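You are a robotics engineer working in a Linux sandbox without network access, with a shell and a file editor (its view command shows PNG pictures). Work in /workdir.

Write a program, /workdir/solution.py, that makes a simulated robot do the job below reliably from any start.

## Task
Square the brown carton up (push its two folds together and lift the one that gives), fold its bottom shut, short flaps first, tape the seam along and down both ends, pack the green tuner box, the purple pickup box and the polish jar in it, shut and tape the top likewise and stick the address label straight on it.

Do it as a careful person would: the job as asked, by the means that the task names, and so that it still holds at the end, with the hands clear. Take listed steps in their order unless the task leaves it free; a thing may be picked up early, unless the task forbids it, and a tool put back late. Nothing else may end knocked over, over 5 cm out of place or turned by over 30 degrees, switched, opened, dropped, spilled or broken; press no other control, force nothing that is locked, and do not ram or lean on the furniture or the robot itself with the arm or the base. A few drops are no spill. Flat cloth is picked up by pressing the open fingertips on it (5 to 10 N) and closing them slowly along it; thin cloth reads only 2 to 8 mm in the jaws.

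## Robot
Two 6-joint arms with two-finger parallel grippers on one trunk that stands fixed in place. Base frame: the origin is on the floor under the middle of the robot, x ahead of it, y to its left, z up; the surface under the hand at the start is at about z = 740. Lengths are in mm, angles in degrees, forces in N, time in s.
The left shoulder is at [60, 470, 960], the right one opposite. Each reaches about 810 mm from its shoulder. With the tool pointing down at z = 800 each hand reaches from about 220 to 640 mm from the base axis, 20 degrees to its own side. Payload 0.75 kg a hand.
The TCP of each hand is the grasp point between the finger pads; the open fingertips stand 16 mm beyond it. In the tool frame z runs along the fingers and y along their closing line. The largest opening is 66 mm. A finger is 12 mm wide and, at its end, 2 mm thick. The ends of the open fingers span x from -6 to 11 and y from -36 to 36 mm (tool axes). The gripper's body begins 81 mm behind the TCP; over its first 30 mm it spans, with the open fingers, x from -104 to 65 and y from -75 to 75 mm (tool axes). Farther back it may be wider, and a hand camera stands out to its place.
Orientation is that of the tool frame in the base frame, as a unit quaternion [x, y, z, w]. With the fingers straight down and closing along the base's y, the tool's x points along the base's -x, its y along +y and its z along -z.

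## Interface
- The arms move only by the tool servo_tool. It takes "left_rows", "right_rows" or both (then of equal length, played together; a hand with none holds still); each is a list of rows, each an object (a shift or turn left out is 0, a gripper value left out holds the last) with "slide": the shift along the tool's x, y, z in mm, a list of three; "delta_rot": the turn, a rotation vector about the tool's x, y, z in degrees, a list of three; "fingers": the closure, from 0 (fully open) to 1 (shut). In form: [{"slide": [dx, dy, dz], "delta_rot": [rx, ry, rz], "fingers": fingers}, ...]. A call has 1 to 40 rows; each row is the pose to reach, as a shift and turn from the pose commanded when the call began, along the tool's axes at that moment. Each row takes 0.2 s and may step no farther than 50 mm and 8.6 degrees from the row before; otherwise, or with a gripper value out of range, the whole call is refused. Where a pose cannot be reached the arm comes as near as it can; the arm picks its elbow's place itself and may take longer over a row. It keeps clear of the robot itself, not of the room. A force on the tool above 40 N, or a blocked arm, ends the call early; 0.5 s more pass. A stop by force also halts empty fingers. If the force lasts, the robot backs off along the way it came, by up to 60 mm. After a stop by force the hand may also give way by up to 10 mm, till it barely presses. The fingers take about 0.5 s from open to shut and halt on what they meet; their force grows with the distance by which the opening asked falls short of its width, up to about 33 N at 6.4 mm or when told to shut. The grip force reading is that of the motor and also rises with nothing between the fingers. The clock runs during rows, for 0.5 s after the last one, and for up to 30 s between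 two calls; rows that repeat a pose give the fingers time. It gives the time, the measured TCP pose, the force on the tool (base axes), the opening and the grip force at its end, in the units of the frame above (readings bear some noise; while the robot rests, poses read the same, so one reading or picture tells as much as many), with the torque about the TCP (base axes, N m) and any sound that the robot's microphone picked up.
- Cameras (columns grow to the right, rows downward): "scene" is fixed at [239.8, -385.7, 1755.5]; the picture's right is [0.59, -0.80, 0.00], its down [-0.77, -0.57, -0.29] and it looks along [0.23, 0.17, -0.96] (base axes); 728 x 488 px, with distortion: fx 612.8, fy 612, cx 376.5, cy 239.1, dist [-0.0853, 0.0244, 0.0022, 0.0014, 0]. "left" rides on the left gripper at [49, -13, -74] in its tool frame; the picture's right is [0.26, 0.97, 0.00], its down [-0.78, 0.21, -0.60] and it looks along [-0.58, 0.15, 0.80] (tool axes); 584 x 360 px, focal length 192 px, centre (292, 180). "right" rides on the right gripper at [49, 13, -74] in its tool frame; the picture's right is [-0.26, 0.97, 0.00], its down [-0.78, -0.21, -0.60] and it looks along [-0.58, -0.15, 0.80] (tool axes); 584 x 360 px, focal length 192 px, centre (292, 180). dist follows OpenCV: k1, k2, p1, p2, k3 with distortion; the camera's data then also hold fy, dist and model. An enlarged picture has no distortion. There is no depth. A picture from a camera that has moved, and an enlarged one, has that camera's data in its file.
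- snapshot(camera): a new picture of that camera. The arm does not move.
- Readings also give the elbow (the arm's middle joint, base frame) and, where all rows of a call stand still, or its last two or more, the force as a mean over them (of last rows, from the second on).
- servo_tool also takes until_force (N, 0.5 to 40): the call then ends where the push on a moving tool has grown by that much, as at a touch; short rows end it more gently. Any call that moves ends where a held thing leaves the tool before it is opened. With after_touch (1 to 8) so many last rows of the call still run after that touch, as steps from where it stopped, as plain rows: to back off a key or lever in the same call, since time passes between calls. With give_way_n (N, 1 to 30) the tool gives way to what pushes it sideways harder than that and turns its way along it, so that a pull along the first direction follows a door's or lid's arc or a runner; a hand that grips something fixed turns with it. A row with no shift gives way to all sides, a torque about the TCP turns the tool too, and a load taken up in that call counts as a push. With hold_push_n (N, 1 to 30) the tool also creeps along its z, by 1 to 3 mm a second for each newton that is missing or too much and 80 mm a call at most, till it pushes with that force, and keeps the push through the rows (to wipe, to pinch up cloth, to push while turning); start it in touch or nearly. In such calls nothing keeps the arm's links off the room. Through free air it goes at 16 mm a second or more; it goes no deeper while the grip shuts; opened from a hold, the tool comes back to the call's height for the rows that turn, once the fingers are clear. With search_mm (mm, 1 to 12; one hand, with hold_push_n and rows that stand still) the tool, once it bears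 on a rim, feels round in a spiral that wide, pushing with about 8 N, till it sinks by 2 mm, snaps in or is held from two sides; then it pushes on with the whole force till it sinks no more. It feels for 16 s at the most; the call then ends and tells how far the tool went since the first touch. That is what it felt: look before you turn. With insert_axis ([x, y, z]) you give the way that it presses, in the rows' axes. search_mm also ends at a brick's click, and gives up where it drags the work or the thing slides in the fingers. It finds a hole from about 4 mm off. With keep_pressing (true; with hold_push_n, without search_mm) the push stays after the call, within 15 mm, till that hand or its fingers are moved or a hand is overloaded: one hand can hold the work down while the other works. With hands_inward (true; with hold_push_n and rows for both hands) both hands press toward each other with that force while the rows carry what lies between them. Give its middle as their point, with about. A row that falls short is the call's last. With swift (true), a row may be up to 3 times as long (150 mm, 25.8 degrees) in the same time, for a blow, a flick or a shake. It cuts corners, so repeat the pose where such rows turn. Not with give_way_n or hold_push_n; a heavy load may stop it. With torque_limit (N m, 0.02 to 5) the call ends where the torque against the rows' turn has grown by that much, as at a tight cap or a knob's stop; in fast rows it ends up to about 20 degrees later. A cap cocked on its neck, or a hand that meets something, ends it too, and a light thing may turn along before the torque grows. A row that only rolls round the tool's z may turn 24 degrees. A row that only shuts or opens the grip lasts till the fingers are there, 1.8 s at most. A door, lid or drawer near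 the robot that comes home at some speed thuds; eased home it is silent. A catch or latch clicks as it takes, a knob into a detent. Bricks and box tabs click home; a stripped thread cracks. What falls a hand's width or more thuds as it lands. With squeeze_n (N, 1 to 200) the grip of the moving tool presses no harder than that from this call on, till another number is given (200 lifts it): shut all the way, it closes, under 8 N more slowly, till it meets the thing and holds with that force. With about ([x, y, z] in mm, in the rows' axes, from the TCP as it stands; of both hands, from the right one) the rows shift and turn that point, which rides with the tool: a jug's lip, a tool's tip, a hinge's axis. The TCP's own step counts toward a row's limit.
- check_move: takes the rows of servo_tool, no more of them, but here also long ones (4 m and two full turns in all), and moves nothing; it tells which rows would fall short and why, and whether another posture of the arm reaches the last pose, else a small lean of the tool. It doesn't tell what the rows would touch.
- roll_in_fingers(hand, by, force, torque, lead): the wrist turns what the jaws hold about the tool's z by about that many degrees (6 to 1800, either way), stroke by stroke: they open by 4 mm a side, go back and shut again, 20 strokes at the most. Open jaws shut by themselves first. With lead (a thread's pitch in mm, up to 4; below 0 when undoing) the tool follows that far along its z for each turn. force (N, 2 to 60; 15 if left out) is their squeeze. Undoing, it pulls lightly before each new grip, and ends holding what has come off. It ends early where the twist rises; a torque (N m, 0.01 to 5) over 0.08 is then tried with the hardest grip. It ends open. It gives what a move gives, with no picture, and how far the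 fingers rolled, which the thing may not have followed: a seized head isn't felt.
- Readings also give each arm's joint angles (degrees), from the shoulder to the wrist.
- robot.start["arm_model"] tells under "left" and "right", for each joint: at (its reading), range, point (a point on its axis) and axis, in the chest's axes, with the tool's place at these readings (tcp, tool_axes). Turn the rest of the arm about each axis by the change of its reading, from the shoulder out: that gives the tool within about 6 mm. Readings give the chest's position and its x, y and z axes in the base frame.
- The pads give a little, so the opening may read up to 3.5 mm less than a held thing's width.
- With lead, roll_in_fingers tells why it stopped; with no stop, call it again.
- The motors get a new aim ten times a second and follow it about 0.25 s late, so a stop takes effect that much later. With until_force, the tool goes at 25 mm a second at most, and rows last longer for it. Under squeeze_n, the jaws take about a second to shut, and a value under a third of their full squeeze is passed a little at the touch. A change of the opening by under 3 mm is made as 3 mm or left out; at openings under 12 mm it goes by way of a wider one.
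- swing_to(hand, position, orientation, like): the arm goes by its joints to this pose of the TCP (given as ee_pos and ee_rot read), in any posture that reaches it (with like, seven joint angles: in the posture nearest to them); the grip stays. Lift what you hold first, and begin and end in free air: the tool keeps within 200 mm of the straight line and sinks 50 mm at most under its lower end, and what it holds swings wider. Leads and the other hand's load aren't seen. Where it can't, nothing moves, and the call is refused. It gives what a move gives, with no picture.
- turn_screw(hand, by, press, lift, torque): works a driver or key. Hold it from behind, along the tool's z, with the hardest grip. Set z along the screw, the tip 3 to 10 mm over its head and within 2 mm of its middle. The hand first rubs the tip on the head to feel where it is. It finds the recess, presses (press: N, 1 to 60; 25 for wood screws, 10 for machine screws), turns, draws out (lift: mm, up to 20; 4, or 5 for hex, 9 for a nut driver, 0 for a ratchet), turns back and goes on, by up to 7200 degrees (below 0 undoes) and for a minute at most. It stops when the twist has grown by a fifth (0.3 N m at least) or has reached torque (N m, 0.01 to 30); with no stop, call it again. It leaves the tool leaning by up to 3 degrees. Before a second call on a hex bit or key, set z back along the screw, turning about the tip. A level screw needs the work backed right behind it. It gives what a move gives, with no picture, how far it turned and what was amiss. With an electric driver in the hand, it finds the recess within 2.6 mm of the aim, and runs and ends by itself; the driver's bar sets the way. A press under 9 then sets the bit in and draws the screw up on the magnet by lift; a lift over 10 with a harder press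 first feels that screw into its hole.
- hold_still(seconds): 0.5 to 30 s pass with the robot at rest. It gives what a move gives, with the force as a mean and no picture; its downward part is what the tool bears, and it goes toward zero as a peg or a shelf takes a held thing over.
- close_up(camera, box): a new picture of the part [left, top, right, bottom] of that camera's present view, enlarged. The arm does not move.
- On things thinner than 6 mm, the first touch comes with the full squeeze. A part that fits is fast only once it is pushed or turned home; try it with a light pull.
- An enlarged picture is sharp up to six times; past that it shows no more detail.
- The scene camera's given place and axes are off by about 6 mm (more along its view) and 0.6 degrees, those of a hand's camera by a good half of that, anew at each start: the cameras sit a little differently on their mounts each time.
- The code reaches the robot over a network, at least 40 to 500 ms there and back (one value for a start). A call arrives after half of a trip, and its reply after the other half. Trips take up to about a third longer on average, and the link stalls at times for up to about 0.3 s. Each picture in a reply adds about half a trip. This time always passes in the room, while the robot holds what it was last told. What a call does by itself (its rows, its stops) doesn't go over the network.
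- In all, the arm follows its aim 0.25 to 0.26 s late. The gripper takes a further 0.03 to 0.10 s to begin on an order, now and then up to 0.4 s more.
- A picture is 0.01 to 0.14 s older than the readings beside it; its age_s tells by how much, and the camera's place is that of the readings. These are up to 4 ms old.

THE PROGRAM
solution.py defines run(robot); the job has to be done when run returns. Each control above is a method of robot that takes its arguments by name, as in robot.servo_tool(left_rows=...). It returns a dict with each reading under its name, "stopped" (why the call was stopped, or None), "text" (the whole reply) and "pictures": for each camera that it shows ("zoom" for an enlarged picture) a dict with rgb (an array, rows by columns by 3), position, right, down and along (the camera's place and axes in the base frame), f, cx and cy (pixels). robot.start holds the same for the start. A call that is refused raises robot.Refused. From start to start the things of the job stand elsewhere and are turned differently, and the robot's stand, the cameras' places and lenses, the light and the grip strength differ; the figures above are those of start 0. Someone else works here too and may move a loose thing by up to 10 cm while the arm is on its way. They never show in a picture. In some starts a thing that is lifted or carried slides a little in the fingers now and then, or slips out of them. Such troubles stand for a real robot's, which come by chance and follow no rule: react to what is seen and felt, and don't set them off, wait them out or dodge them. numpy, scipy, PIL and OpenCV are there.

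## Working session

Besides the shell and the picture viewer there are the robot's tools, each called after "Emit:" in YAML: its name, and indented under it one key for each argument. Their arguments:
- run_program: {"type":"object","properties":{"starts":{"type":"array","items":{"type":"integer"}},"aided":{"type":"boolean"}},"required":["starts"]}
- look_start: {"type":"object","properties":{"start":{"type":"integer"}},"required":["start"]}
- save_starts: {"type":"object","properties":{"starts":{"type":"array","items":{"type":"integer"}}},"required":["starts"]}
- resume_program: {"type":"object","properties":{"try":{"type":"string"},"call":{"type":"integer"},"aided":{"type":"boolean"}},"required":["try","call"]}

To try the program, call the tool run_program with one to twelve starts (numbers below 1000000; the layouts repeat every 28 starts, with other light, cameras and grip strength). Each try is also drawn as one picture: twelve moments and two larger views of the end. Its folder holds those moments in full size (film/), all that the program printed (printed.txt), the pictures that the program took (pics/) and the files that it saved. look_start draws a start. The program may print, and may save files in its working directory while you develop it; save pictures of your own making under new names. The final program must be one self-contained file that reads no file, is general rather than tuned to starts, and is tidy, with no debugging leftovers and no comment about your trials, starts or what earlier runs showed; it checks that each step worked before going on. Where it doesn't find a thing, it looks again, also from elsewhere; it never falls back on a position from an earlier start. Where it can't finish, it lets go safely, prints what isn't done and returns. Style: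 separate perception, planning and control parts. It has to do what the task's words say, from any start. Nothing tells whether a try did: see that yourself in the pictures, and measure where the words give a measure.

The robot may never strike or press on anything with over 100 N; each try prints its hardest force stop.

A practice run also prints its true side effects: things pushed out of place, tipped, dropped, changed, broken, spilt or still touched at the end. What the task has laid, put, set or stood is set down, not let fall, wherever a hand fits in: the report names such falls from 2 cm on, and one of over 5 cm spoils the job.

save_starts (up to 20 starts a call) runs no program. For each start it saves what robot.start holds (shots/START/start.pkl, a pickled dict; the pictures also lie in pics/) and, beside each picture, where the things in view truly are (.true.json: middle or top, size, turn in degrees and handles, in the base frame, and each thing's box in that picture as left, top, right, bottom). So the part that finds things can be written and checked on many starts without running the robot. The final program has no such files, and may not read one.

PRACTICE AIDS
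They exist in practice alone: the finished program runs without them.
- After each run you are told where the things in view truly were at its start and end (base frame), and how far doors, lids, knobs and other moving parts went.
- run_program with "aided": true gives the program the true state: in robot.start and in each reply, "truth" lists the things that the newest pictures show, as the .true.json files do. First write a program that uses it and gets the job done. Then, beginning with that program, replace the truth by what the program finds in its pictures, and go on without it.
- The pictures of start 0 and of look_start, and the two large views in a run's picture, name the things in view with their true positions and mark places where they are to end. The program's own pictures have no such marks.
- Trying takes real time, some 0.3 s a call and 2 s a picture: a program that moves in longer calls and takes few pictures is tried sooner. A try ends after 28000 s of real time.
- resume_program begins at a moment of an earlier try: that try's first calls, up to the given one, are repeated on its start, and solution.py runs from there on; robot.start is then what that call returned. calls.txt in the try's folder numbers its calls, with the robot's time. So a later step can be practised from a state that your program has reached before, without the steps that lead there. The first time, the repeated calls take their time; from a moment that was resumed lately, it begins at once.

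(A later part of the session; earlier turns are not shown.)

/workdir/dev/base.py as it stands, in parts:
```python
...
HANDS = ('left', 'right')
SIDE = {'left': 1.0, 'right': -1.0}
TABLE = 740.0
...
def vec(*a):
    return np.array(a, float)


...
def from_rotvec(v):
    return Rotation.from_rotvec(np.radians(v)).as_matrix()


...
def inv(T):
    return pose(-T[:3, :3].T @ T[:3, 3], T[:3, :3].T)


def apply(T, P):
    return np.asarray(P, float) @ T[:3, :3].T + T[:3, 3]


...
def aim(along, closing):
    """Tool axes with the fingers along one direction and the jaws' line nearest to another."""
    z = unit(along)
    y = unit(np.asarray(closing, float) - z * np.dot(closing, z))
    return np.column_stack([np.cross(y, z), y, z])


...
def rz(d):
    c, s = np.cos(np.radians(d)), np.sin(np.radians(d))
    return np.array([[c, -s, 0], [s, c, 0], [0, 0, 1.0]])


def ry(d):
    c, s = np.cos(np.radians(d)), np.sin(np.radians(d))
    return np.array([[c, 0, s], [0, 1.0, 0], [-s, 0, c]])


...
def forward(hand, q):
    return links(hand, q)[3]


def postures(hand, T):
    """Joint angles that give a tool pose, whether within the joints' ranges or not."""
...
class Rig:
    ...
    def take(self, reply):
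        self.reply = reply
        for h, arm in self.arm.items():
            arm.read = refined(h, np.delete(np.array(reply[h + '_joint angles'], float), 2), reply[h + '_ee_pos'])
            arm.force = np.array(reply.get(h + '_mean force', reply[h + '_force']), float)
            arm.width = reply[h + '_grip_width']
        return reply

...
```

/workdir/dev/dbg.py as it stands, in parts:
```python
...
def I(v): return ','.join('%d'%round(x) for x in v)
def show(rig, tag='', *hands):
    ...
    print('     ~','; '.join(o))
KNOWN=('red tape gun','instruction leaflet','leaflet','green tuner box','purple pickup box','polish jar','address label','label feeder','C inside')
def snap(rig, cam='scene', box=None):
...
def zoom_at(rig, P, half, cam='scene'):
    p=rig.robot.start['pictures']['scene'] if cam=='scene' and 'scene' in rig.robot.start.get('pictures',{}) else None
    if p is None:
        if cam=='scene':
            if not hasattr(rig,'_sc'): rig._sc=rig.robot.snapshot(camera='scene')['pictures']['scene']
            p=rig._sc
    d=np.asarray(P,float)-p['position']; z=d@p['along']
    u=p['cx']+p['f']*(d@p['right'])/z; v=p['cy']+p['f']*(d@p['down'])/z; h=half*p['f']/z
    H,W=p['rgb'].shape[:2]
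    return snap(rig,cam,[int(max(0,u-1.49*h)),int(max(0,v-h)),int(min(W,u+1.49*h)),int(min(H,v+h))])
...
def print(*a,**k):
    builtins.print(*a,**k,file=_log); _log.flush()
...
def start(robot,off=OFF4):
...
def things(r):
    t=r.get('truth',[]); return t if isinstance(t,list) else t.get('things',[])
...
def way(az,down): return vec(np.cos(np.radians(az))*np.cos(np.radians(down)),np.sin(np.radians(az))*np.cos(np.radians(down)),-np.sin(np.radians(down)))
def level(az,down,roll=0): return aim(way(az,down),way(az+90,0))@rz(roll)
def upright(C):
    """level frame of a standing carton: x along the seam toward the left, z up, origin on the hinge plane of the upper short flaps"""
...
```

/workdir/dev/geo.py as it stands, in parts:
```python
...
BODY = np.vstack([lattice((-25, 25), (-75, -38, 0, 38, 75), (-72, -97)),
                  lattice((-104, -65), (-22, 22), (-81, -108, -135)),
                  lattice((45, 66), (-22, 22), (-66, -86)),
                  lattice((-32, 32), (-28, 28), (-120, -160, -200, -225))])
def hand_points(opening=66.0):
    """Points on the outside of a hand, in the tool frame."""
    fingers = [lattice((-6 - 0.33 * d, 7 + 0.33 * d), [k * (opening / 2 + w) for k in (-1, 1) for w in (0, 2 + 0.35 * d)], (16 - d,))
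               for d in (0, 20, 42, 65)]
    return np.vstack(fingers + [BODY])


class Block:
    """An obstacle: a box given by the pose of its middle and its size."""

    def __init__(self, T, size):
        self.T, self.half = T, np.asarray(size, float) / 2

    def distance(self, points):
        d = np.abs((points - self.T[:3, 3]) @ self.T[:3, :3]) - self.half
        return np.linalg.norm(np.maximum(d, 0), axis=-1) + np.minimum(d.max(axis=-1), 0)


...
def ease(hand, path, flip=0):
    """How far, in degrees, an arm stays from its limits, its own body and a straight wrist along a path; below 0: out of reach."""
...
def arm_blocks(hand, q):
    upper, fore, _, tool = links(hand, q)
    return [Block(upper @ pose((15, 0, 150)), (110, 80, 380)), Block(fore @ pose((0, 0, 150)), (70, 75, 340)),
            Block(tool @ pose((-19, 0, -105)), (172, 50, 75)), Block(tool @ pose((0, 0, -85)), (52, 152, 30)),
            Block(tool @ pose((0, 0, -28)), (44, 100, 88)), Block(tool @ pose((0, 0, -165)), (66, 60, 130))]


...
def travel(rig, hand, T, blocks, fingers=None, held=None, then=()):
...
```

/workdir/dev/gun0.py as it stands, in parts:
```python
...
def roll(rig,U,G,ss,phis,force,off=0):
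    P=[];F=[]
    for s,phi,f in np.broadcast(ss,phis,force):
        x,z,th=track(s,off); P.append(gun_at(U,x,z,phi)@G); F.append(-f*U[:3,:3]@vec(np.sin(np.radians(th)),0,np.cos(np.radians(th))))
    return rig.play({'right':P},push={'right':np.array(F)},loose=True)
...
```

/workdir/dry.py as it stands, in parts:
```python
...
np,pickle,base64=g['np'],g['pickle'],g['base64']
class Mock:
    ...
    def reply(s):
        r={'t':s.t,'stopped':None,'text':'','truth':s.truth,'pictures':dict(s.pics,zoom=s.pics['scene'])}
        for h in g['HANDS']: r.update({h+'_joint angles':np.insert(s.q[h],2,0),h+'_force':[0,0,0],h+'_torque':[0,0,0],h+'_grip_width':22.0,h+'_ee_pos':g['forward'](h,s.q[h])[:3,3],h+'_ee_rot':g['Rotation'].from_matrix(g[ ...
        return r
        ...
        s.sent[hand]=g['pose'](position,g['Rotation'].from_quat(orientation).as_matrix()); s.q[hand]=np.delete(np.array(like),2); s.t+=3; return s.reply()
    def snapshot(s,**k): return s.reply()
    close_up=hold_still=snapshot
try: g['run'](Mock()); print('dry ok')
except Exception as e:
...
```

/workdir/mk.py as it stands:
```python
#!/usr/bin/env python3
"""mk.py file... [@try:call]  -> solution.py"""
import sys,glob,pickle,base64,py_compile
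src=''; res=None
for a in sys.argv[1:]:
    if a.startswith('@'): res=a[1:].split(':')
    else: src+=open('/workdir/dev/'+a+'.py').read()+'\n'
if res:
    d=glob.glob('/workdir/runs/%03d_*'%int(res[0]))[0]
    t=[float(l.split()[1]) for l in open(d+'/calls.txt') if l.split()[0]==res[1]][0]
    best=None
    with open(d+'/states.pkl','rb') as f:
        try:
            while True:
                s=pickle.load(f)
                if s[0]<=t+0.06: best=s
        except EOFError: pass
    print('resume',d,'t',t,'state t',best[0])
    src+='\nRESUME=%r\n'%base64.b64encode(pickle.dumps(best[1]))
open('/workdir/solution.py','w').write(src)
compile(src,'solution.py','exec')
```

View /workdir/tmp/m.jpg

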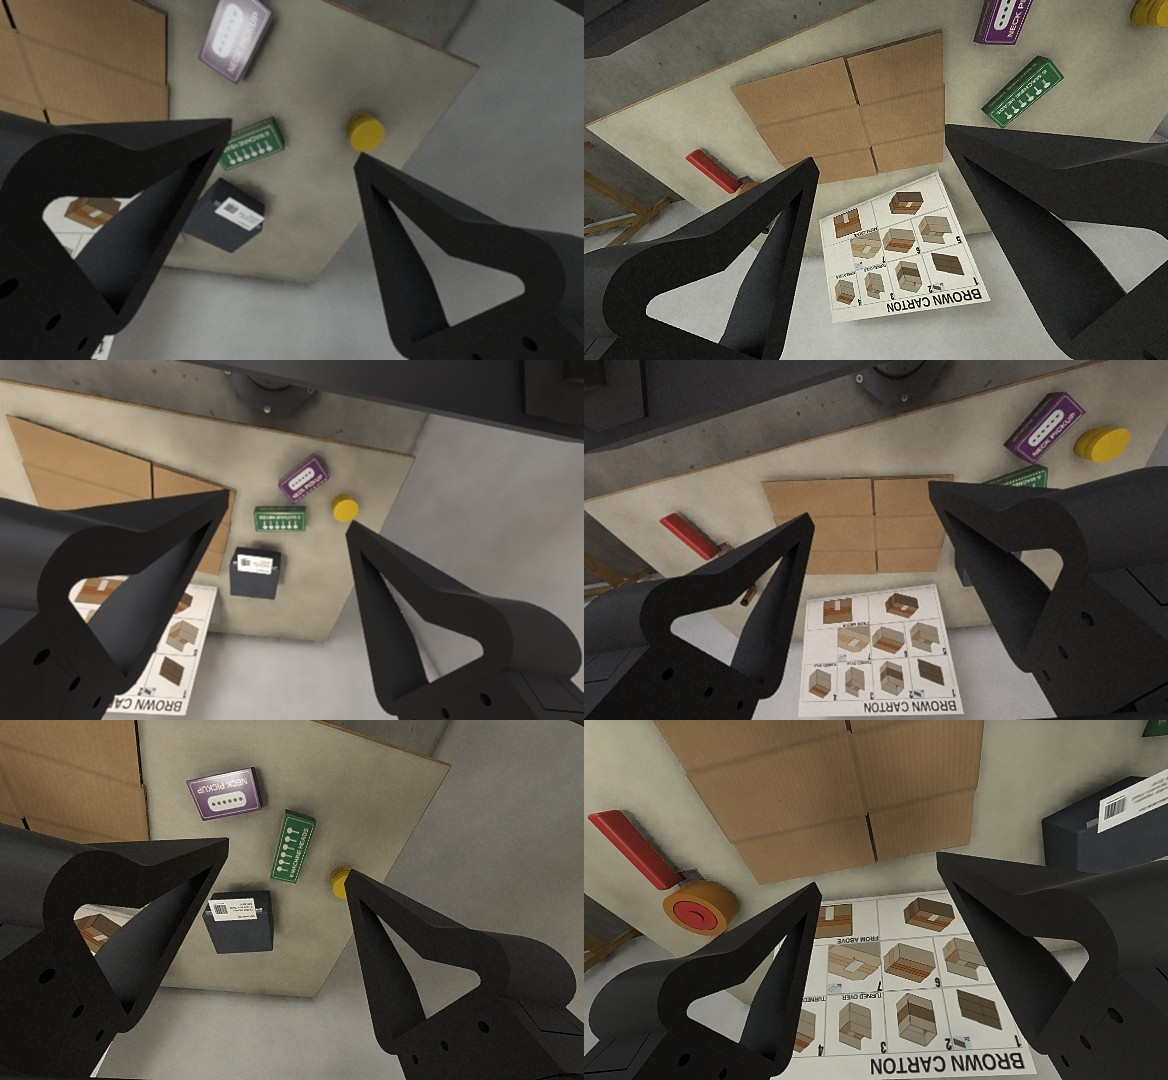

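```bash
cd /workdir; cat > dev/shape.py <<'E'
def lattice(xs, ys, zs):
    return np.array(np.meshgrid(xs, ys, zs), float).reshape(3, -1).T


def cuboid(size, middle=(0, 0, 0)):
    return lattice(*[(-s / 2, s / 2) for s in size]) + middle


def cylinder(radius, low, high, n=20):
    a = np.linspace(0, 2 * np.pi, n, endpoint=False)
    return np.array([(radius * np.cos(t), radius * np.sin(t), z) for t in a for z in (low, high)])


def place(x, y, yaw, z=TABLE):
    return pose((x, y, z), rz(yaw))


def heading(v):
    return np.degrees(np.arctan2(v[1], v[0]))


def wrapped(angle, period=360.0):
    return (angle + period / 2) % period - period / 2


LENGTH, WIDTH, WALL, FLAP, CARD = 240.0, 170.0, 101.0, 85.5, 3.5
SIDES = ('left', 'front', 'right', 'back')


def wall_frames(corner):
    """Frames in the middle of the carton's walls (x along the wall, y inward, z toward the upper flaps) and their lengths.

    The carton's own frame has x along the seam toward the left and y toward the front wall; corner is 90 when it is square.
    """
    c, s = WIDTH / 2 * np.cos(np.radians(corner)), WIDTH / 2 * np.sin(np.radians(corner))
    ends = np.array([(LENGTH / 2 - c, -s, 0), (LENGTH / 2 + c, s, 0), (c - LENGTH / 2, s, 0), (-LENGTH / 2 - c, -s, 0)])
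    return [(pose((a + b) / 2, rz(heading(b - a))) @ pose((0, -CARD / 2, 0)), length)
            for a, b, length in zip(ends, np.roll(ends, -1, axis=0), (WIDTH, LENGTH) * 2)]


def hinge_height(length):
    return 51.0 if length == LENGTH else 47.0


def carton_solids(K, corner, upper, lower):
    """The twelve panels of the carton; upper and lower give the angles by which its flaps are folded in."""
    out = []
    for (F, length), up, down in zip(wall_frames(corner), upper, lower):
        h = hinge_height(length)
        out.append(apply(K @ F, cuboid((length, CARD, 2 * h))))
        for k, angle in ((1, up), (-1, down)):
            c, s = np.cos(np.radians(angle)), np.sin(np.radians(angle))
            panel = cuboid((length - 3, CARD, FLAP), (0, 0, FLAP / 2)) @ np.array([[1, 0, 0], [0, c, -s], [0, s, c]])
            out.append(apply(K @ F, (panel + (0, 0, h)) * (1, 1, k)))
    return out


def lying_frame(x, y, yaw, corner):
    """The carton's frame when its front wall lies at this place on the table, the bottom flaps toward the robot."""
    c, s = WIDTH / 2 * np.cos(np.radians(corner)), WIDTH / 2 * np.sin(np.radians(corner))
    return place(x, y, yaw) @ pose((0, -c, CARD + s), np.column_stack([Y, -Z, -X]))


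ITEMS = {'green tuner box': (115.0, 50.0, 34.0), 'purple pickup box': (90.0, 52.0, 38.0), 'polish jar': (52.0, 52.0, 42.0)}
FEEDER, LABEL = (120.0, 118.0, 75.0), (46.0, 76.0, 0.4)
HANDLE = cuboid((130, 22, 36), (-128, -22.5, 0))
HUB = cylinder(38, 28, 29.5)


def item_solids(name, T):
    size = ITEMS[name]
    return [apply(T, cylinder(size[0] / 2, 0, size[2]) if name == 'polish jar' else cuboid(size, (0, 0, size[2] / 2)))]


def finger_points(opening, side):
    return np.vstack([lattice((-6 - 0.33 * d, 7 + 0.33 * d), [side * (opening / 2 + w) for w in (0, 2 + 0.35 * d)], (16 - d,))
                      for d in (0, 20, 42, 65)])
E
python3 - <<'E'
s=open('/workdir/dev/geo.py').read()
s=s[s.index('BODY = '):]
a=s.index("    fingers = [lattice"); b=s.index("class Block")
s=s[:a]+"    return np.vstack([finger_points(opening, -1), finger_points(opening, 1), BODY])\n\n\n"+s[b:]
open('/workdir/dev/geo.py','w').write(s)
E
cat > dev/eye.py <<'E'
ERRORS = {'left': vec(1.5, 1, 1, 3, 3, 3, 3, 3, 3, 0.3, 0.3, 0.3), 'scene': vec(6, 6, 10, 0.6, 0.6, 0.6)}
ERRORS['right'] = ERRORS['left']

# Weights on log(red/green), log(blue/green) and log(green), each less the table's; then the values for 'not' and 'surely'.
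COLOURS = {'brown': ((1, -1, 0), 0.07, 0.33), 'red': ((1, 0.3, 0), 0.3, 0.7), 'dark': ((0, 0.5, -1), 0.2, 0.7),
           'white': ((-0.5, 0.5, 1), 0.05, 0.45), 'green tuner box': ((-1, -0.3, 0), 0.1, 0.3),
           'purple pickup box': ((1.3, 1, 0), 0.14, 0.36), 'polish jar': ((-1.2, -1, 0), 0.2, 0.6)}


def hull(points):
    return cv2.convexHull(points.astype(np.float32), returnPoints=False).ravel()


def sample(image, px, outside=0.0):
    px = px.astype(np.float32).reshape(len(px), -1, 2)
    return cv2.remap(image, px[..., 0], px[..., 1], cv2.INTER_LINEAR, borderMode=cv2.BORDER_CONSTANT, borderValue=outside)


class View:
    """A picture, with what is known of the camera that took it."""

    def __init__(self, camera, picture, read, optics):
        self.camera, self.read, self.optics = camera, read, optics
        rgb = np.ascontiguousarray(picture['rgb'][..., :3])
        self.f = vec(picture['f'], picture.get('fy', picture['f']))
        self.middle = vec(picture['cx'], picture['cy']) - 0.5
        if np.any(picture.get('dist', 0)):
            K = np.array([[self.f[0], 0, self.middle[0]], [0, self.f[1], self.middle[1]], [0, 0, 1]])
            rgb = cv2.undistort(rgb, K, np.array(picture['dist'], float))
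        self.rgb = rgb
        axes = Rotation.from_matrix(np.column_stack([picture[k] for k in ('right', 'down', 'along')])).as_matrix()
        self.mount = pose(picture['position'], axes)
        if camera in HANDS:
            self.mount = inv(forward(camera, read)) @ self.mount
        light = np.log(cv2.GaussianBlur(rgb.astype(np.float32), (0, 0), 0.7) + 6)
        self.tones = np.dstack([light[..., 0] - light[..., 1], light[..., 2] - light[..., 1], light[..., 1]])
        self.hidden = np.zeros(rgb.shape[:2], np.uint8)
        self.scores = {}

    def pose(self, error=None):
        e = self.optics.error[self.camera] if error is None else error
        T = self.mount @ pose(e[-6:-3], from_rotvec(e[-3:]))
        return forward(self.camera, self.read + e[:6]) @ T if self.camera in HANDS else T

    def project(self, points, T=None):
        T = self.pose() if T is None else T
        P = (np.asarray(points, float) - T[:3, 3]) @ T[:3, :3]
        return P[..., :2] / np.maximum(P[..., 2:], 8.0) * self.f + self.middle

    def lift(self, px, z):
        """The points at the height z that these pixels show."""
        T = self.pose()
        rays = np.column_stack([(px - self.middle) / self.f, np.ones(len(px))]) @ T[:3, :3].T
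        return T[:3, 3] + rays * ((z - T[2, 3]) / np.minimum(rays[:, 2], -1e-3))[:, None]

    def cover(self, solids, T=None):
        T = self.pose() if T is None else T
        mask = np.zeros(self.rgb.shape[:2], np.uint8)
        for solid in solids:
            if ((solid - T[:3, 3]) @ T[:3, 2]).max() > 8:
                px = np.clip(self.project(solid, T), -20000, 20000)
                cv2.fillConvexPoly(mask, np.round(px[hull(px)] * 8).astype(np.int32), 1, shift=3)
        return mask

    def hide(self, solids, rim=5):
        self.hidden |= cv2.dilate(self.cover(solids), np.ones((2 * rim + 1,) * 2, np.uint8))

    def table_tones(self):
        px = self.project(lattice(np.arange(400, 620, 8), np.arange(-750, 380, 8), (TABLE,)))
        tones = sample(self.tones, px)[:, 0][sample(self.hidden, px, 1)[:, 0] == 0]
        if len(tones) < 100:
            tones = self.tones[self.hidden == 0]
        tones = tones[tones[:, 2] > np.percentile(tones[:, 2], 80) - 0.45]
        warm = tones[:, 0] - tones[:, 1]
        return np.median(tones[np.abs(warm - np.percentile(warm, 30)) < 0.08], axis=0)

    def score(self, colour):
        """For each pixel, from 0 to 1, how surely it has this colour."""
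        if colour not in self.scores:
            if 'table' not in self.scores:
                here = self.table_tones()
                self.scores['table'] = np.append(self.optics.cast.setdefault(self.camera, here[:2]), here[2])
            weights, none, sure = COLOURS[colour]
            tones = self.tones - self.scores['table']
            s = np.clip((tones @ vec(*weights) - none) / (sure - none), 0, 1).astype(np.float32)
            if colour == 'purple pickup box':
                s *= np.clip((np.minimum(tones[..., 0] + 0.02, tones[..., 1] - 0.02)) / 0.08, 0, 1).astype(np.float32)
            if colour in ITEMS or colour == 'white':
                s = cv2.morphologyEx(s, cv2.MORPH_CLOSE, np.ones((5, 5), np.uint8))
            self.scores[colour] = s
        return self.scores[colour]

    def outline(self, solids, T, step=4.0):
        """Points on the outline of some convex solids: two corners' numbers, the share of the second, and the outward normal."""
        corners, first, rows = np.vstack(solids), 0, []
        px, depth = self.project(corners, T), (corners - T[:3, 3]) @ T[:3, 2]
        for solid in solids:
            ring = first + hull(px[first:first + len(solid)])
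            centre = px[ring].mean(0)
            first += len(solid)
            for a, b in zip(ring, np.roll(ring, -1)):
                d = px[b] - px[a]
                length = np.hypot(*d)
                if min(depth[a], depth[b]) > 20 and length > 1.0:
                    n = vec(d[1], -d[0]) / length
                    count = int(np.clip(length / step + 0.5, 1, 60))
                    rows += [(a, b, (i + 0.5) / count, *(n if n @ (px[a] - centre) > 0 else -n)) for i in range(count)]
        rows = np.array(rows).reshape(-1, 5)
        ends, share, normals = rows[:, :2].astype(int), rows[:, 2:3], rows[:, 3:]
        if not len(rows):
            return ends, share, normals
        at = self.project(between(corners, ends, share), T)
        blocked = self.cover(solids, T) | self.hidden
        keep = (sample(blocked, at + 2 * normals, 1) + sample(blocked, at + 4 * normals, 1) + sample(self.hidden, at - 2 * normals, 1))[:, 0] == 0
        return ends[keep], share[keep], normals[keep]

    def edges(self, colour, at, normals, reach):
        """How far along each normal the colour ends, and whether it plainly does."""
        ts = np.arange(-reach - 1, reach + 1.01, 0.5)
        px = at[:, None] + ts[None, :, None] * normals[:, None]
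        w, score = max(1.5, reach / 5) * normals[:, None], self.score(colour)
        fall = sample(score, px - w) - sample(score, px + w) + 0.5 * (sample(score, px - 2 * w) - sample(score, px + 2 * w))
        fall *= (sample(self.hidden, px - 2 * w, 1) + sample(self.hidden, px + 2 * w, 1)) == 0
        best = np.argmax(fall * np.exp(-0.5 * (ts / reach) ** 2), axis=1)
        peak = fall[np.arange(len(at)), best]
        weights = np.maximum(fall - 0.6 * peak[:, None], 0) * (np.abs(ts - ts[best][:, None]) <= max(3, reach / 2.5)) + 1e-9
        return (weights * ts).sum(1) / weights.sum(1), peak > 0.45


def between(corners, ends, share):
    return corners[ends[:, 0]] * (1 - share) + corners[ends[:, 1]] * share


class Optics:
    """What has been learnt of the cameras: the errors of their places, and their colour casts."""

    def __init__(self):
        self.error = {c: np.zeros(len(spread)) for c, spread in ERRORS.items()}
        self.cast = {}


class Model:
    """A thing's outline: parts(values) gives its solids by colour; the values are expected within spread."""

    def __init__(self, parts, values, spread):
        self.parts, self.values, self.spread = parts, np.array(values, float), np.array(spread, float)
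        self.expected = self.values.copy()
        self.agreement, self.seen = 0.0, 0


def fit(models, views, reaches=(24, 16, 10, 6, 4, 3, 3), calibrate=False):
    """Moves the models, and if asked the cameras, till the outlines lie on the colours' edges."""
    optics = views[0].optics
    cameras = sorted({v.camera for v in views}) if calibrate else []
    blocks = [m.values for m in models] + [optics.error[c] for c in cameras]
    starts = np.cumsum([0] + [len(b) for b in blocks])
    spread = np.concatenate([m.spread for m in models] + [ERRORS[c] for c in cameras])
    expected = np.concatenate([m.expected for m in models] + [0 * ERRORS[c] for c in cameras])
    for reach in reaches:
        shapes = [[m.parts(v) for v in [m.values] + list(m.values + 0.05 * np.eye(len(m.values)))] for m in models]
        J, r, tally = [], [], np.zeros((len(models), 2))
        for view in views:
            T, error = view.pose(), optics.error[view.camera]
            moved = [view.pose(error + 0.05 * e) for e in np.eye(len(error))] if calibrate else []
            for i, variants in enumerate(shapes):
                for colour, solids in variants[0].items():
                    ends, share, normals = view.outline(solids, T)
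                    if not len(ends):
                        continue
                    points = between(np.vstack(solids), ends, share)
                    at = view.project(points, T)
                    shift, plain = view.edges(colour, at, normals, reach)
                    tally[i] += np.sum(plain & (np.abs(shift) < 2)), len(at)
                    rows = np.zeros((len(at), len(spread)))
                    for k, variant in enumerate(variants[1:]):
                        rows[:, starts[i] + k] = ((view.project(between(np.vstack(variant[colour]), ends, share), T) - at) * normals).sum(1)
                    for k, M in enumerate(moved):
                        rows[:, starts[len(models) + cameras.index(view.camera)] + k] = ((view.project(points, M) - at) * normals).sum(1)
                    J.append(rows[plain] / 0.05)
                    r.append(shift[plain])
        for m, (good, total) in zip(models, tally):
            m.agreement, m.seen = good / max(total, 1), int(good)
        if not r:
            return
        J, r, step = np.vstack(J), np.concatenate(r), np.zeros(len(spread))
        for scale in (reach, reach / 2, reach / 4, reach / 4):
            w = 1 / (1 + ((r - J @ step) / scale) ** 2) ** 2 / (0.8 * reach) ** 2
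            step = np.linalg.solve(J.T @ (J * w[:, None]) + np.diag(spread ** -2.0),
                                   J.T @ (w * r) + (expected - np.concatenate(blocks)) / spread ** 2)
        for block, first in zip(blocks, starts):
            block += step[first:first + len(block)]


def robot_solids(rig, camera):
    """The parts of the arms that may stand in a camera's view."""
    out = []
    for hand, arm in rig.arm.items():
        out += [apply(arm.at, finger_points(arm.width, k)) for k in (-1, 1)]
        if hand == camera:
            out += [apply(arm.at, lattice((-24, 26), (k * arm.width / 2, k * (arm.width / 2 + 38)), (-36, -62))) for k in (-1, 1)]
        else:
            out += [apply(b.T, cuboid(2 * b.half)) for b in arm_blocks(hand, arm.q)]
        out.append(cuboid((150, 150, 180), (60, 470 * SIDE[hand], 900)))
    return out


def looking(hand, target, azimuth, down, distance, roll=0.0):
    """The pose in which a hand's camera sees a target beyond the fingertips, along the given direction."""
    R = level(azimuth, down, roll) @ ry(9)
    return pose(np.asarray(target, float) - distance * direction(azimuth, down) - R @ vec(49, -13 * SIDE[hand], -74), R)


def direction(azimuth, down=0.0):
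    return rz(azimuth) @ ry(down) @ X


def level(azimuth, down, roll=0.0):
    """Tool axes with the fingers pointing this way and the jaws level, the camera under them; then rolled."""
    return aim(direction(azimuth, down), direction(azimuth + 90)) @ rz(roll)
E
python3 - <<'E'
s=open('/workdir/dev/dbg.py').read()
s=s.replace("def level(az,down,roll=0): return aim(way(az,down),way(az+90,0))@rz(roll)\n","")
open('/workdir/dev/dbg.py','w').write(s)
E
cat > dev/e8.py <<'E'
def run(robot):
    rig=start(robot,{h:np.zeros(6) for h in HANDS}); optics=Optics(); views=[]; tr={}
    def shot(c):
        r=robot.snapshot(camera=c); rig.take(r); v=View(c,r['pictures'][c],rig.arm[c].read.copy() if c in HANDS else None,optics); v.hide(robot_solids(rig,c))
        views.append((c,r['pictures'][c],v.read,v.hidden)); tr.update({t['name']:t for t in things(r)})
    room=[Block(pose((600,0,780)),(900,2400,100)),Block(pose((850,-150,900)),(400,700,300))]
    P=(430,-230,740)
    L=[looking('left',(440,150,740),-30,65,480),looking('left',P,-75,48,600),looking('left',P,-50,45,520,-50),looking('left',P,-100,50,520,40),looking('left',P,-70,35,480,150),looking('left',(430,-120,740),-50,65,480,-110)]
    R=[looking('right',P,20,60,520),looking('right',P,75,45,520),looking('right',P,-20,45,480,60),looking('right',P,40,75,470,-60),looking('right',P,50,38,450,-150),looking('right',(440,-560,740),-10,65,480)]
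    for l,r in zip(L,R):
        for h,T in (('left',l),('right',r)):
            print(h,I(T[:3,3]),ease(h,[T]),[I(q) for q in postures(h,T)[:1]])
    for l,r in zip(L,R):
        travel(rig,'left',l,room,1); travel(rig,'right',r,room,1); shot('left'); shot('right')
        if l is L[0] or l is L[-1]: shot('scene')
    pickle.dump((views,tr),open('views.pkl','wb'))
E
./mk.py base shape geo eye dbg e8; ./dry.py; cat tmp/log.txt
```

```text
left 329,229,1117 43.12030896648831 ['44,-9,91,-4,83,14']
right 258,-306,1139 40.15427491119836 ['47,-30,106,-9,86,26']
left 360,83,1151 50.99555978960292 ['46,8,69,16,74,-29']
right 369,-508,1077 32.28042371751553 ['-29,-8,103,35,94,-104']
left 265,24,1060 38.11390587166848 ['67,1,97,-6,42,67']
right 156,-171,1027 -4.792431661561864 ['96,-5,112,-40,86,-180']
left 461,23,1100 -99.0 []
right 358,-257,1124 36.03221469358233 ['40,-5,84,-8,90,-60']
left 285,81,948 16.181410908005887 ['57,1,135,159,21,43']
right 210,-446,947 -70.52325866694017 ['-74,-37,166,49,91,70']
left 330,46,1091 58.98316949611818 ['55,9,77,7,65,112']
right 304,-549,1117 40.64436347388103 ['-20,-29,108,3,85,-10']
Traceback (most recent call last):
  File "/workdir/./dry.py", line 31, in <module>
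    try: g['run'](Mock()); print('dry ok')
         ~~~~~~~~^^^^^^^^
  File "<string>", line 897, in run
  File "<string>", line 549, in travel
sol.Trouble: the left hand cannot reach

left 329,229,1117 43.12030896648831 ['44,-9,91,-4,83,14']
right 258,-306,1139 40.15427491119836 ['47,-30,106,-9,86,26']
left 360,83,1151 50.99555978960292 ['46,8,69,16,74,-29']
right 369,-508,1077 32.28042371751553 ['-29,-8,103,35,94,-104']
left 265,24,1060 38.11390587166848 ['67,1,97,-6,42,67']
right 156,-171,1027 -4.792431661561864 ['96,-5,112,-40,86,-180']
left 461,23,1100 -99.0 []
right 358,-257,1124 36.03221469358233 ['40,-5,84,-8,90,-60']
left 285,81,948 16.181410908005887 ['57,1,135,159,21,43']
right 210,-446,947 -70.52325866694017 ['-74,-37,166,49,91,70']
left 330,46,1091 58.98316949611818 ['55,9,77,7,65,112']
right 304,-549,1117 40.64436347388103 ['-20,-29,108,3,85,-10']
```

```bash
cd /workdir; python3 - <<'E'
s=open('dev/e8.py').read()
s=s.replace("looking('left',P,-100,50,520,40)","looking('left',P,-100,42,570,40)").replace("looking('left',P,-70,35,480,150)","looking('left',P,-75,45,520,150)")
s=s.replace("looking('right',P,-20,45,480,60)","looking('right',P,-15,48,480,-20)").replace("looking('right',P,50,38,450,-150)","looking('right',P,50,52,470,140)")
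open('dev/e8.py','w').write(s)
E
./mk.py base shape geo eye dbg e8; ./dry.py; cat tmp/log.txt
```

```text
dry ok
left 329,229,1117 43.12030896648831 ['44,-9,91,-4,83,14']
right 258,-306,1139 40.15427491119836 ['47,-30,106,-9,86,26']
left 360,83,1151 50.99555978960292 ['46,8,69,16,74,-29']
right 369,-508,1077 32.28042371751553 ['-29,-8,103,35,94,-104']
left 265,24,1060 38.11390587166848 ['67,1,97,-6,42,67']
right 200,-168,1063 33.42043334469409 ['84,-3,99,-32,93,81']
left 475,106,1095 40.02280921055415 ['29,25,58,37,78,-110']
right 358,-257,1124 36.03221469358233 ['40,-5,84,-8,90,-60']
left 316,80,1033 18.5621651329868 ['50,-5,117,43,23,154']
right 268,-444,1024 4.199118546109716 ['-36,-36,140,46,83,43']
left 330,46,1091 58.98316949611818 ['55,9,77,7,65,112']
right 304,-549,1117 40.64436347388103 ['-20,-29,108,3,85,-10']
```

Emit:
run_program:
  starts: [4,18,26,9]
  aided: true

```text
start 4: the program crashed; ended at 7 s after 3 calls; force stops 0; side effects: none; picture: runs/049_start4/film.png
truly, at the start (base frame, mm): brown carton middle [445.0, -115.0, 742.0], turned -90.0 degrees; green tuner box middle [444.0, 108.0, 757.0], turned 102.0 degrees; brown carton inside top [400.0, -115.0, 828.0], turned -90.0 degrees; purple pickup box middle [332.0, 126.0, 759.0], turned 155.0 degrees; polish jar middle [353.0, 249.0, 761.0], turned -56.0 degrees; address label middle [516.0, 125.0, 815.0], turned -90.0 degrees; label feeder middle [576.0, 125.0, 777.0], turned -90.0 degrees; brown carton left bottom flap middle [355.0, -80.0, 749.0], turned to 0.0 degrees (shut 90.0, open 0.0); brown carton front bottom flap middle [351.0, -115.0, 742.0], turned to 0.0 degrees (shut 90.0, open 0.0); brown carton back bottom flap middle [351.0, -285.0, 752.0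], turned to 0.0 degrees (shut 90.0, open 0.0); brown carton left wall middle [445.0, -80.0, 749.0], turned to 2.0 degrees (shut 90.0, open 0.0); brown carton back wall middle [445.0, -285.0, 752.0], turned to 178.0 degrees (shut 90.0, open 0.0); brown carton right bottom flap middle [355.0, -320.0, 745.0], turned to -0.0 degrees (shut 90.0, open 0.0); brown carton right wall middle [445.0, -320.0, 745.0], turned to 2.0 degrees (shut 90.0, open 0.0); brown carton left top flap middle [535.0, -80.0, 749.0], turned to 0.0 degrees (shut 90.0, open 0.0); brown carton front top flap middle [539.0, -115.0, 742.0], turned to 0.0 degrees (shut 90.0, open 0.0)
truly, at the end (base frame, mm): brown carton middle [445.0, -115.0, 742.0], turned -90.0 degrees; green tuner box middle [444.0, 108.0, 757.0], turned 102.0 degrees; brown carton inside top [400.0, -115.0, 828.0], turned -90.0 degrees; purple pickup box middle [332.0, 126.0, 759.0], turned 155.0 degrees; polish jar middle [353.0, 249.0, 761.0], turned -56.0 degrees; address label middle [516.0, 125.0, 815.0], turned -90.0 degrees; brown carton back bottom flap middle [351.0, -285.0, 752.0], turned to 0.0 degrees (shut 90.0, open 0.0); brown carton right bottom flap middle [355.0, -320.0, 745.0], turned to -0.0 degrees (shut 90.0, open 0.0); brown carton back wall middle [445.0, -285.0, 752.0], turned to 178.0 degrees (shut 90.0, open 0.0); brown carton right wall middle [445.0, -320.0, 745.0], turned to 2.0 degrees (shut 90.0, open 0.0); label feeder middle [576.0, 125.0, 777.0], turned -90.0 degrees
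truly, parts that move: brown carton left bottom flap turns from 90 (shut) to 0 (open) degrees: 0 at the start, 0 to 0 on the way, 0 at the end; brown carton front bottom flap turns from 90 (shut) to 0 (open) degrees: 0 at the start, 0 to 0 on the way, 0 at the end; brown carton back bottom flap turns from 90 (shut) to 0 (open) degrees: 0 at the start, 0 to 0 on the way, 0 at the end; brown carton left wall turns from 90 (shut) to 0 (open) degrees: 2 at the start, 2 to 2 on the way, 2 at the end; brown carton back wall turns from 90 (shut) to 0 (open) degrees: 178 at the start, 178 to 178 on the way, 178 at the end; brown carton right bottom flap turns from 90 (shut) to 0 (open) degrees: -0 at the start, -0 to -0 on the way, -0 at the end; brown carton right wall turns from 90 (shut) to 0 (open) degrees: 2 at the start, 2 to 2 on the way, 2 at the end; brown carton left top flap turns from 90 (shut) to 0 (open) degrees: 0 at the start, 0 to 0 on the way, 0 at the end
Traceback (most recent call last):
  File "solution.py", line 897, in run
    travel(rig,'left',l,room,1); travel(rig,'right',r,room,1); shot('left'); shot('right')
                                                               ~~~~^^^^^^^^
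  File "solution.py", line 887, in shot
    r=robot.snapshot(camera=c); rig.take(r); v=View(c,r['pictures'][c],rig.arm[c].read.copy() if c in HANDS else None,optics); v.hide(robot_solids(rig,c))
                                ~~~~~~~~^^^
  File "solution.py", line 244, in take
    arm.read = refined(h, np.delete(np.array(reply[h + '_joint angles'], float), 2), reply[h + '_ee_pos'])
                                             ~~~~~^^^^^^^^^^^^^^^^^^^^^
KeyError: 'left_joint angles'

start 18: the program crashed; ended at 7 s after 3 calls; force stops 0; side effects: none; picture: runs/049_start18/film.png
truly, at the start (base frame, mm): brown carton middle [384.0, -204.0, 742.0], turned -89.0 degrees; green tuner box middle [342.0, 198.0, 757.0], turned -109.0 degrees; brown carton inside top [339.0, -205.0, 828.0], turned -89.0 degrees; purple pickup box middle [303.0, -5.0, 759.0], turned 116.0 degrees; polish jar middle [432.0, 168.0, 761.0], turned 179.0 degrees; address label middle [392.0, 16.0, 815.0], turned -101.0 degrees; brown carton back top flap middle [481.0, -372.0, 752.0], turned to 0.0 degrees (shut 90.0, open 0.0); brown carton back wall middle [387.0, -374.0, 752.0], turned to 178.0 degrees (shut 90.0, open 0.0); label feeder middle [451.0, 5.0, 777.0], turned -101.0 degrees; brown carton back bottom flap middle [293.0, -375.0, 752.0], turned to 0.0 degrees (shut 90.0, open 0.0); brown carton front top flap middle [478.0, -203.0, 742.0], turned to 0.0 degrees (shut 90.0, open 0.0); brown carton left top flap middle [473.0, -167.0, 749.0], turned to 0.0 degrees (shut 90.0, open 0.0); brown carton left bottom flap middle [294.0, -170.0, 749.0], turned to 0.0 degrees (shut 90.0, open 0.0); brown carton left wall middle [383.0, -169.0, 749.0], turned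 to 2.0 degrees (shut 90.0, open 0.0); brown carton front bottom flap middle [290.0, -206.0, 742.0], turned to 0.0 degrees (shut 90.0, open 0.0); leaflet middle [698.0, -178.0, 873.0], turned -90.0 degrees
truly, at the end (base frame, mm): brown carton middle [384.0, -204.0, 742.0], turned -89.0 degrees; green tuner box middle [342.0, 198.0, 757.0], turned -109.0 degrees; brown carton inside top [339.0, -205.0, 828.0], turned -89.0 degrees; purple pickup box middle [303.0, -5.0, 759.0], turned 116.0 degrees; polish jar middle [432.0, 168.0, 761.0], turned 179.0 degrees; address label middle [392.0, 16.0, 815.0], turned -101.0 degrees; brown carton back bottom flap middle [293.0, -375.0, 752.0], turned to 0.0 degrees (shut 90.0, open 0.0); brown carton front bottom flap middle [290.0, -206.0, 742.0], turned to 0.0 degrees (shut 90.0, open 0.0); brown carton left bottom flap middle [294.0, -170.0, 749.0], turned to 0.0 degrees (shut 90.0, open 0.0); brown carton back wall middle [387.0, -374.0, 752.0], turned to 178.0 degrees (shut 90.0, open 0.0); label feeder middle [451.0, 5.0, 777.0], turned -101.0 degrees; brown carton left wall middle [383.0, -169.0, 749.0], turned to 2.0 degrees (shut 90.0, open 0.0)
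truly, parts that move: brown carton back top flap turns from 90 (shut) to 0 (open) degrees: 0 at the start, 0 to 0 on the way, 0 at the end; brown carton back wall turns from 90 (shut) to 0 (open) degrees: 178 at the start, 178 to 178 on the way, 178 at the end; brown carton back bottom flap turns from 90 (shut) to 0 (open) degrees: 0 at the start, 0 to 0 on the way, 0 at the end; brown carton front top flap turns from 90 (shut) to 0 (open) degrees: 0 at the start, 0 to 0 on the way, 0 at the end; brown carton left top flap turns from 90 (shut) to 0 (open) degrees: 0 at the start, 0 to 0 on the way, 0 at the end; brown carton left bottom flap turns from 90 (shut) to 0 (open) degrees: 0 at the start, 0 to 0 on the way, 0 at the end; brown carton left wall turns from 90 (shut) to 0 (open) degrees: 2 at the start, 2 to 2 on the way, 2 at the end; brown carton front bottom flap turns from 90 (shut) to 0 (open) degrees: 0 at the start, 0 to 0 on the way, 0 at the end
Traceback (most recent call last):
  File "solution.py", line 897, in run
    travel(rig,'left',l,room,1); travel(rig,'right',r,room,1); shot('left'); shot('right')
                                                               ~~~~^^^^^^^^
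  File "solution.py", line 887, in shot
    r=robot.snapshot(camera=c); rig.take(r); v=View(c,r['pictures'][c],rig.arm[c].read.copy() if c in HANDS else None,optics); v.hide(robot_solids(rig,c))
                                ~~~~~~~~^^^
  File "solution.py", line 244, in take
    arm.read = refined(h, np.delete(np.array(reply[h + '_joint angles'], float), 2), reply[h + '_ee_pos'])
                                             ~~~~~^^^^^^^^^^^^^^^^^^^^^
KeyError: 'left_joint angles'

start 26: the program crashed; ended at 7 s after 3 calls; force stops 0; side effects: none; picture: runs/049_start26/film.png
truly, at the start (base frame, mm): brown carton middle [505.0, -252.0, 742.0], turned -103.0 degrees; green tuner box middle [521.0, -6.0, 757.0], turned -76.0 degrees; brown carton inside top [461.0, -242.0, 828.0], turned -103.0 degrees; purple pickup box middle [413.0, 16.0, 759.0], turned -91.0 degrees; polish jar middle [426.0, 180.0, 761.0], turned -40.0 degrees; address label middle [577.0, 8.0, 815.0], turned -87.0 degrees; brown carton left bottom flap middle [425.0, -197.0, 749.0], turned to 0.0 degrees (shut 90.0, open 0.0); brown carton front bottom flap middle [414.0, -230.0, 742.0], turned to 0.0 degrees (shut 90.0, open 0.0); brown carton left wall middle [513.0, -217.0, 749.0], turned to 2.0 degrees (shut 90.0, open 0.0); brown carton back bottom flap middle [375.0, -396.0, 752.0], turned to 0.0 degrees (shut 90.0, open 0.0); brown carton right bottom flap middle [371.0, -431.0, 745.0], turned to -0.0 degrees (shut 90.0, open 0.0); brown carton back wall middle [467.0, -417.0, 752.0], turned to 178.0 degrees (shut 90.0, open 0.0); brown carton left top flap middle [600.0, -238.0, 749.0], turned to 0.0 degrees (shut 90.0, open 0.0); label feeder middle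 [637.0, 11.0, 777.0], turned -87.0 degrees; brown carton front top flap middle [596.0, -273.0, 742.0], turned to 0.0 degrees (shut 90.0, open 0.0); brown carton back top flap middle [558.0, -438.0, 752.0], turned to 0.0 degrees (shut 90.0, open 0.0)
truly, at the end (base frame, mm): brown carton middle [505.0, -252.0, 742.0], turned -103.0 degrees; green tuner box middle [521.0, -6.0, 757.0], turned -76.0 degrees; brown carton inside top [461.0, -242.0, 828.0], turned -103.0 degrees; purple pickup box middle [413.0, 16.0, 759.0], turned -91.0 degrees; polish jar middle [426.0, 180.0, 761.0], turned -40.0 degrees; address label middle [577.0, 8.0, 815.0], turned -87.0 degrees; brown carton back bottom flap middle [375.0, -396.0, 752.0], turned to 0.0 degrees (shut 90.0, open 0.0); brown carton right bottom flap middle [371.0, -431.0, 745.0], turned to -0.0 degrees (shut 90.0, open 0.0); brown carton front bottom flap middle [414.0, -230.0, 742.0], turned to 0.0 degrees (shut 90.0, open 0.0); brown carton left bottom flap middle [425.0, -197.0, 749.0], turned to 0.0 degrees (shut 90.0, open 0.0)
truly, parts that move: brown carton left bottom flap turns from 90 (shut) to 0 (open) degrees: 0 at the start, 0 to 0 on the way, 0 at the end; brown carton front bottom flap turns from 90 (shut) to 0 (open) degrees: 0 at the start, 0 to 0 on the way, 0 at the end; brown carton left wall turns from 90 (shut) to 0 (open) degrees: 2 at the start, 2 to 2 on the way, 2 at the end; brown carton back bottom flap turns from 90 (shut) to 0 (open) degrees: 0 at the start, 0 to 0 on the way, 0 at the end; brown carton right bottom flap turns from 90 (shut) to 0 (open) degrees: -0 at the start, -0 to -0 on the way, -0 at the end; brown carton back wall turns from 90 (shut) to 0 (open) degrees: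 178 at the start, 178 to 178 on the way, 178 at the end; brown carton left top flap turns from 90 (shut) to 0 (open) degrees: 0 at the start, 0 to 0 on the way, 0 at the end; brown carton front top flap turns from 90 (shut) to 0 (open) degrees: 0 at the start, 0 to 0 on the way, 0 at the end
Traceback (most recent call last):
  File "solution.py", line 897, in run
    travel(rig,'left',l,room,1); travel(rig,'right',r,room,1); shot('left'); shot('right')
                                                               ~~~~^^^^^^^^
  File "solution.py", line 887, in shot
    r=robot.snapshot(camera=c); rig.take(r); v=View(c,r['pictures'][c],rig.arm[c].read.copy() if c in HANDS else None,optics); v.hide(robot_solids(rig,c))
                                ~~~~~~~~^^^
  File "solution.py", line 244, in take
    arm.read = refined(h, np.delete(np.array(reply[h + '_joint angles'], float), 2), reply[h + '_ee_pos'])
                                             ~~~~~^^^^^^^^^^^^^^^^^^^^^
KeyError: 'left_joint angles'

start 9: the program crashed; ended at 6 s after 3 calls; force stops 0; side effects: none; picture: runs/049_start9/film.png
truly, at the start (base frame, mm): green tuner box middle [419.0, 119.0, 757.0], turned -80.0 degrees; brown carton inside top [440.0, -117.0, 828.0], turned -101.0 degrees; purple pickup box middle [321.0, 153.0, 759.0], turned 137.0 degrees; polish jar middle [367.0, 254.0, 761.0], turned 178.0 degrees; address label middle [516.0, 75.0, 815.0], turned -90.0 degrees; brown carton left bottom flap middle [402.0, -74.0, 749.0], turned to 0.0 degrees (shut 90.0, open 0.0); brown carton front bottom flap middle [392.0, -108.0, 742.0], turned to 0.0 degrees (shut 90.0, open 0.0); brown carton back bottom flap middle [360.0, -275.0, 752.0], turned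 to 0.0 degrees (shut 90.0, open 0.0); brown carton left wall middle [490.0, -91.0, 749.0], turned to 2.0 degrees (shut 90.0, open 0.0); brown carton back wall middle [452.0, -292.0, 752.0], turned to 178.0 degrees (shut 90.0, open 0.0); label feeder middle [576.0, 75.0, 777.0], turned -90.0 degrees; brown carton left top flap middle [579.0, -108.0, 749.0], turned to 0.0 degrees (shut 90.0, open 0.0); brown carton front top flap middle [576.0, -143.0, 742.0], turned to 0.0 degrees (shut 90.0, open 0.0)
truly, at the end (base frame, mm): green tuner box middle [419.0, 119.0, 757.0], turned -80.0 degrees; brown carton inside top [440.0, -117.0, 828.0], turned -101.0 degrees; purple pickup box middle [321.0, 153.0, 759.0], turned 137.0 degrees; polish jar middle [367.0, 254.0, 761.0], turned 178.0 degrees; address label middle [516.0, 75.0, 815.0], turned -90.0 degrees; brown carton back bottom flap middle [360.0, -275.0, 752.0], turned to 0.0 degrees (shut 90.0, open 0.0); brown carton back wall middle [452.0, -292.0, 752.0], turned to 178.0 degrees (shut 90.0, open 0.0)
truly, parts that move: brown carton left bottom flap turns from 90 (shut) to 0 (open) degrees: 0 at the start, 0 to 0 on the way, 0 at the end; brown carton front bottom flap turns from 90 (shut) to 0 (open) degrees: 0 at the start, 0 to 0 on the way, 0 at the end; brown carton back bottom flap turns from 90 (shut) to 0 (open) degrees: 0 at the start, 0 to 0 on the way, 0 at the end; brown carton left wall turns from 90 (shut) to 0 (open) degrees: 2 at the start, 2 to 2 on the way, 2 at the end; brown carton back wall turns from 90 (shut) to 0 (open) degrees: 178 at the start, 178 to 178 on the way, 178 at the end; brown carton left top flap turns from 90 (shut) to 0 (open) degrees: 0 at the start, 0 to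 0 on the way, 0 at the end; brown carton front top flap turns from 90 (shut) to 0 (open) degrees: 0 at the start, 0 to 0 on the way, 0 at the end
Traceback (most recent call last):
  File "solution.py", line 897, in run
    travel(rig,'left',l,room,1); travel(rig,'right',r,room,1); shot('left'); shot('right')
                                                               ~~~~^^^^^^^^
  File "solution.py", line 887, in shot
    r=robot.snapshot(camera=c); rig.take(r); v=View(c,r['pictures'][c],rig.arm[c].read.copy() if c in HANDS else None,optics); v.hide(robot_solids(rig,c))
                                ~~~~~~~~^^^
  File "solution.py", line 244, in take
    arm.read = refined(h, np.delete(np.array(reply[h + '_joint angles'], float), 2), reply[h + '_ee_pos'])
                                             ~~~~~^^^^^^^^^^^^^^^^^^^^^
KeyError: 'left_joint angles'
```

```bash
cd /workdir; ls -d runs/049*; tail -1 runs/049_start4/calls.txt; tail -3 runs/049_start4/printed.txt
```

```text
runs/049_start18
runs/049_start26
runs/049_start4
runs/049_start9
3 6.6 s snapshot
    arm.read = refined(h, np.delete(np.array(reply[h + '_joint angles'], float), 2), reply[h + '_ee_pos'])
                                             ~~~~~^^^^^^^^^^^^^^^^^^^^^
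KeyError: 'left_joint angles'
```

```bash
cd /workdir; sed -i 's/r=robot.snapshot(camera=c); rig.take(r); v=/r=robot.snapshot(camera=c); v=/' dev/e8.py
python3 - <<'E'
s=open('dry.py').read()
s=s.replace("    def snapshot(s,**k): return s.reply()\n    close_up=hold_still=snapshot\n","    def snapshot(s,**k): return {k:v for k,v in s.reply().items() if k in('pictures','truth','text','stopped')}\n    close_up=snapshot\n    def hold_still(s,**k): return s.reply()\n")
open('dry.py','w').write(s)
E
./mk.py base shape geo eye dbg e8; ./dry.py
```

```text
dry ok
```

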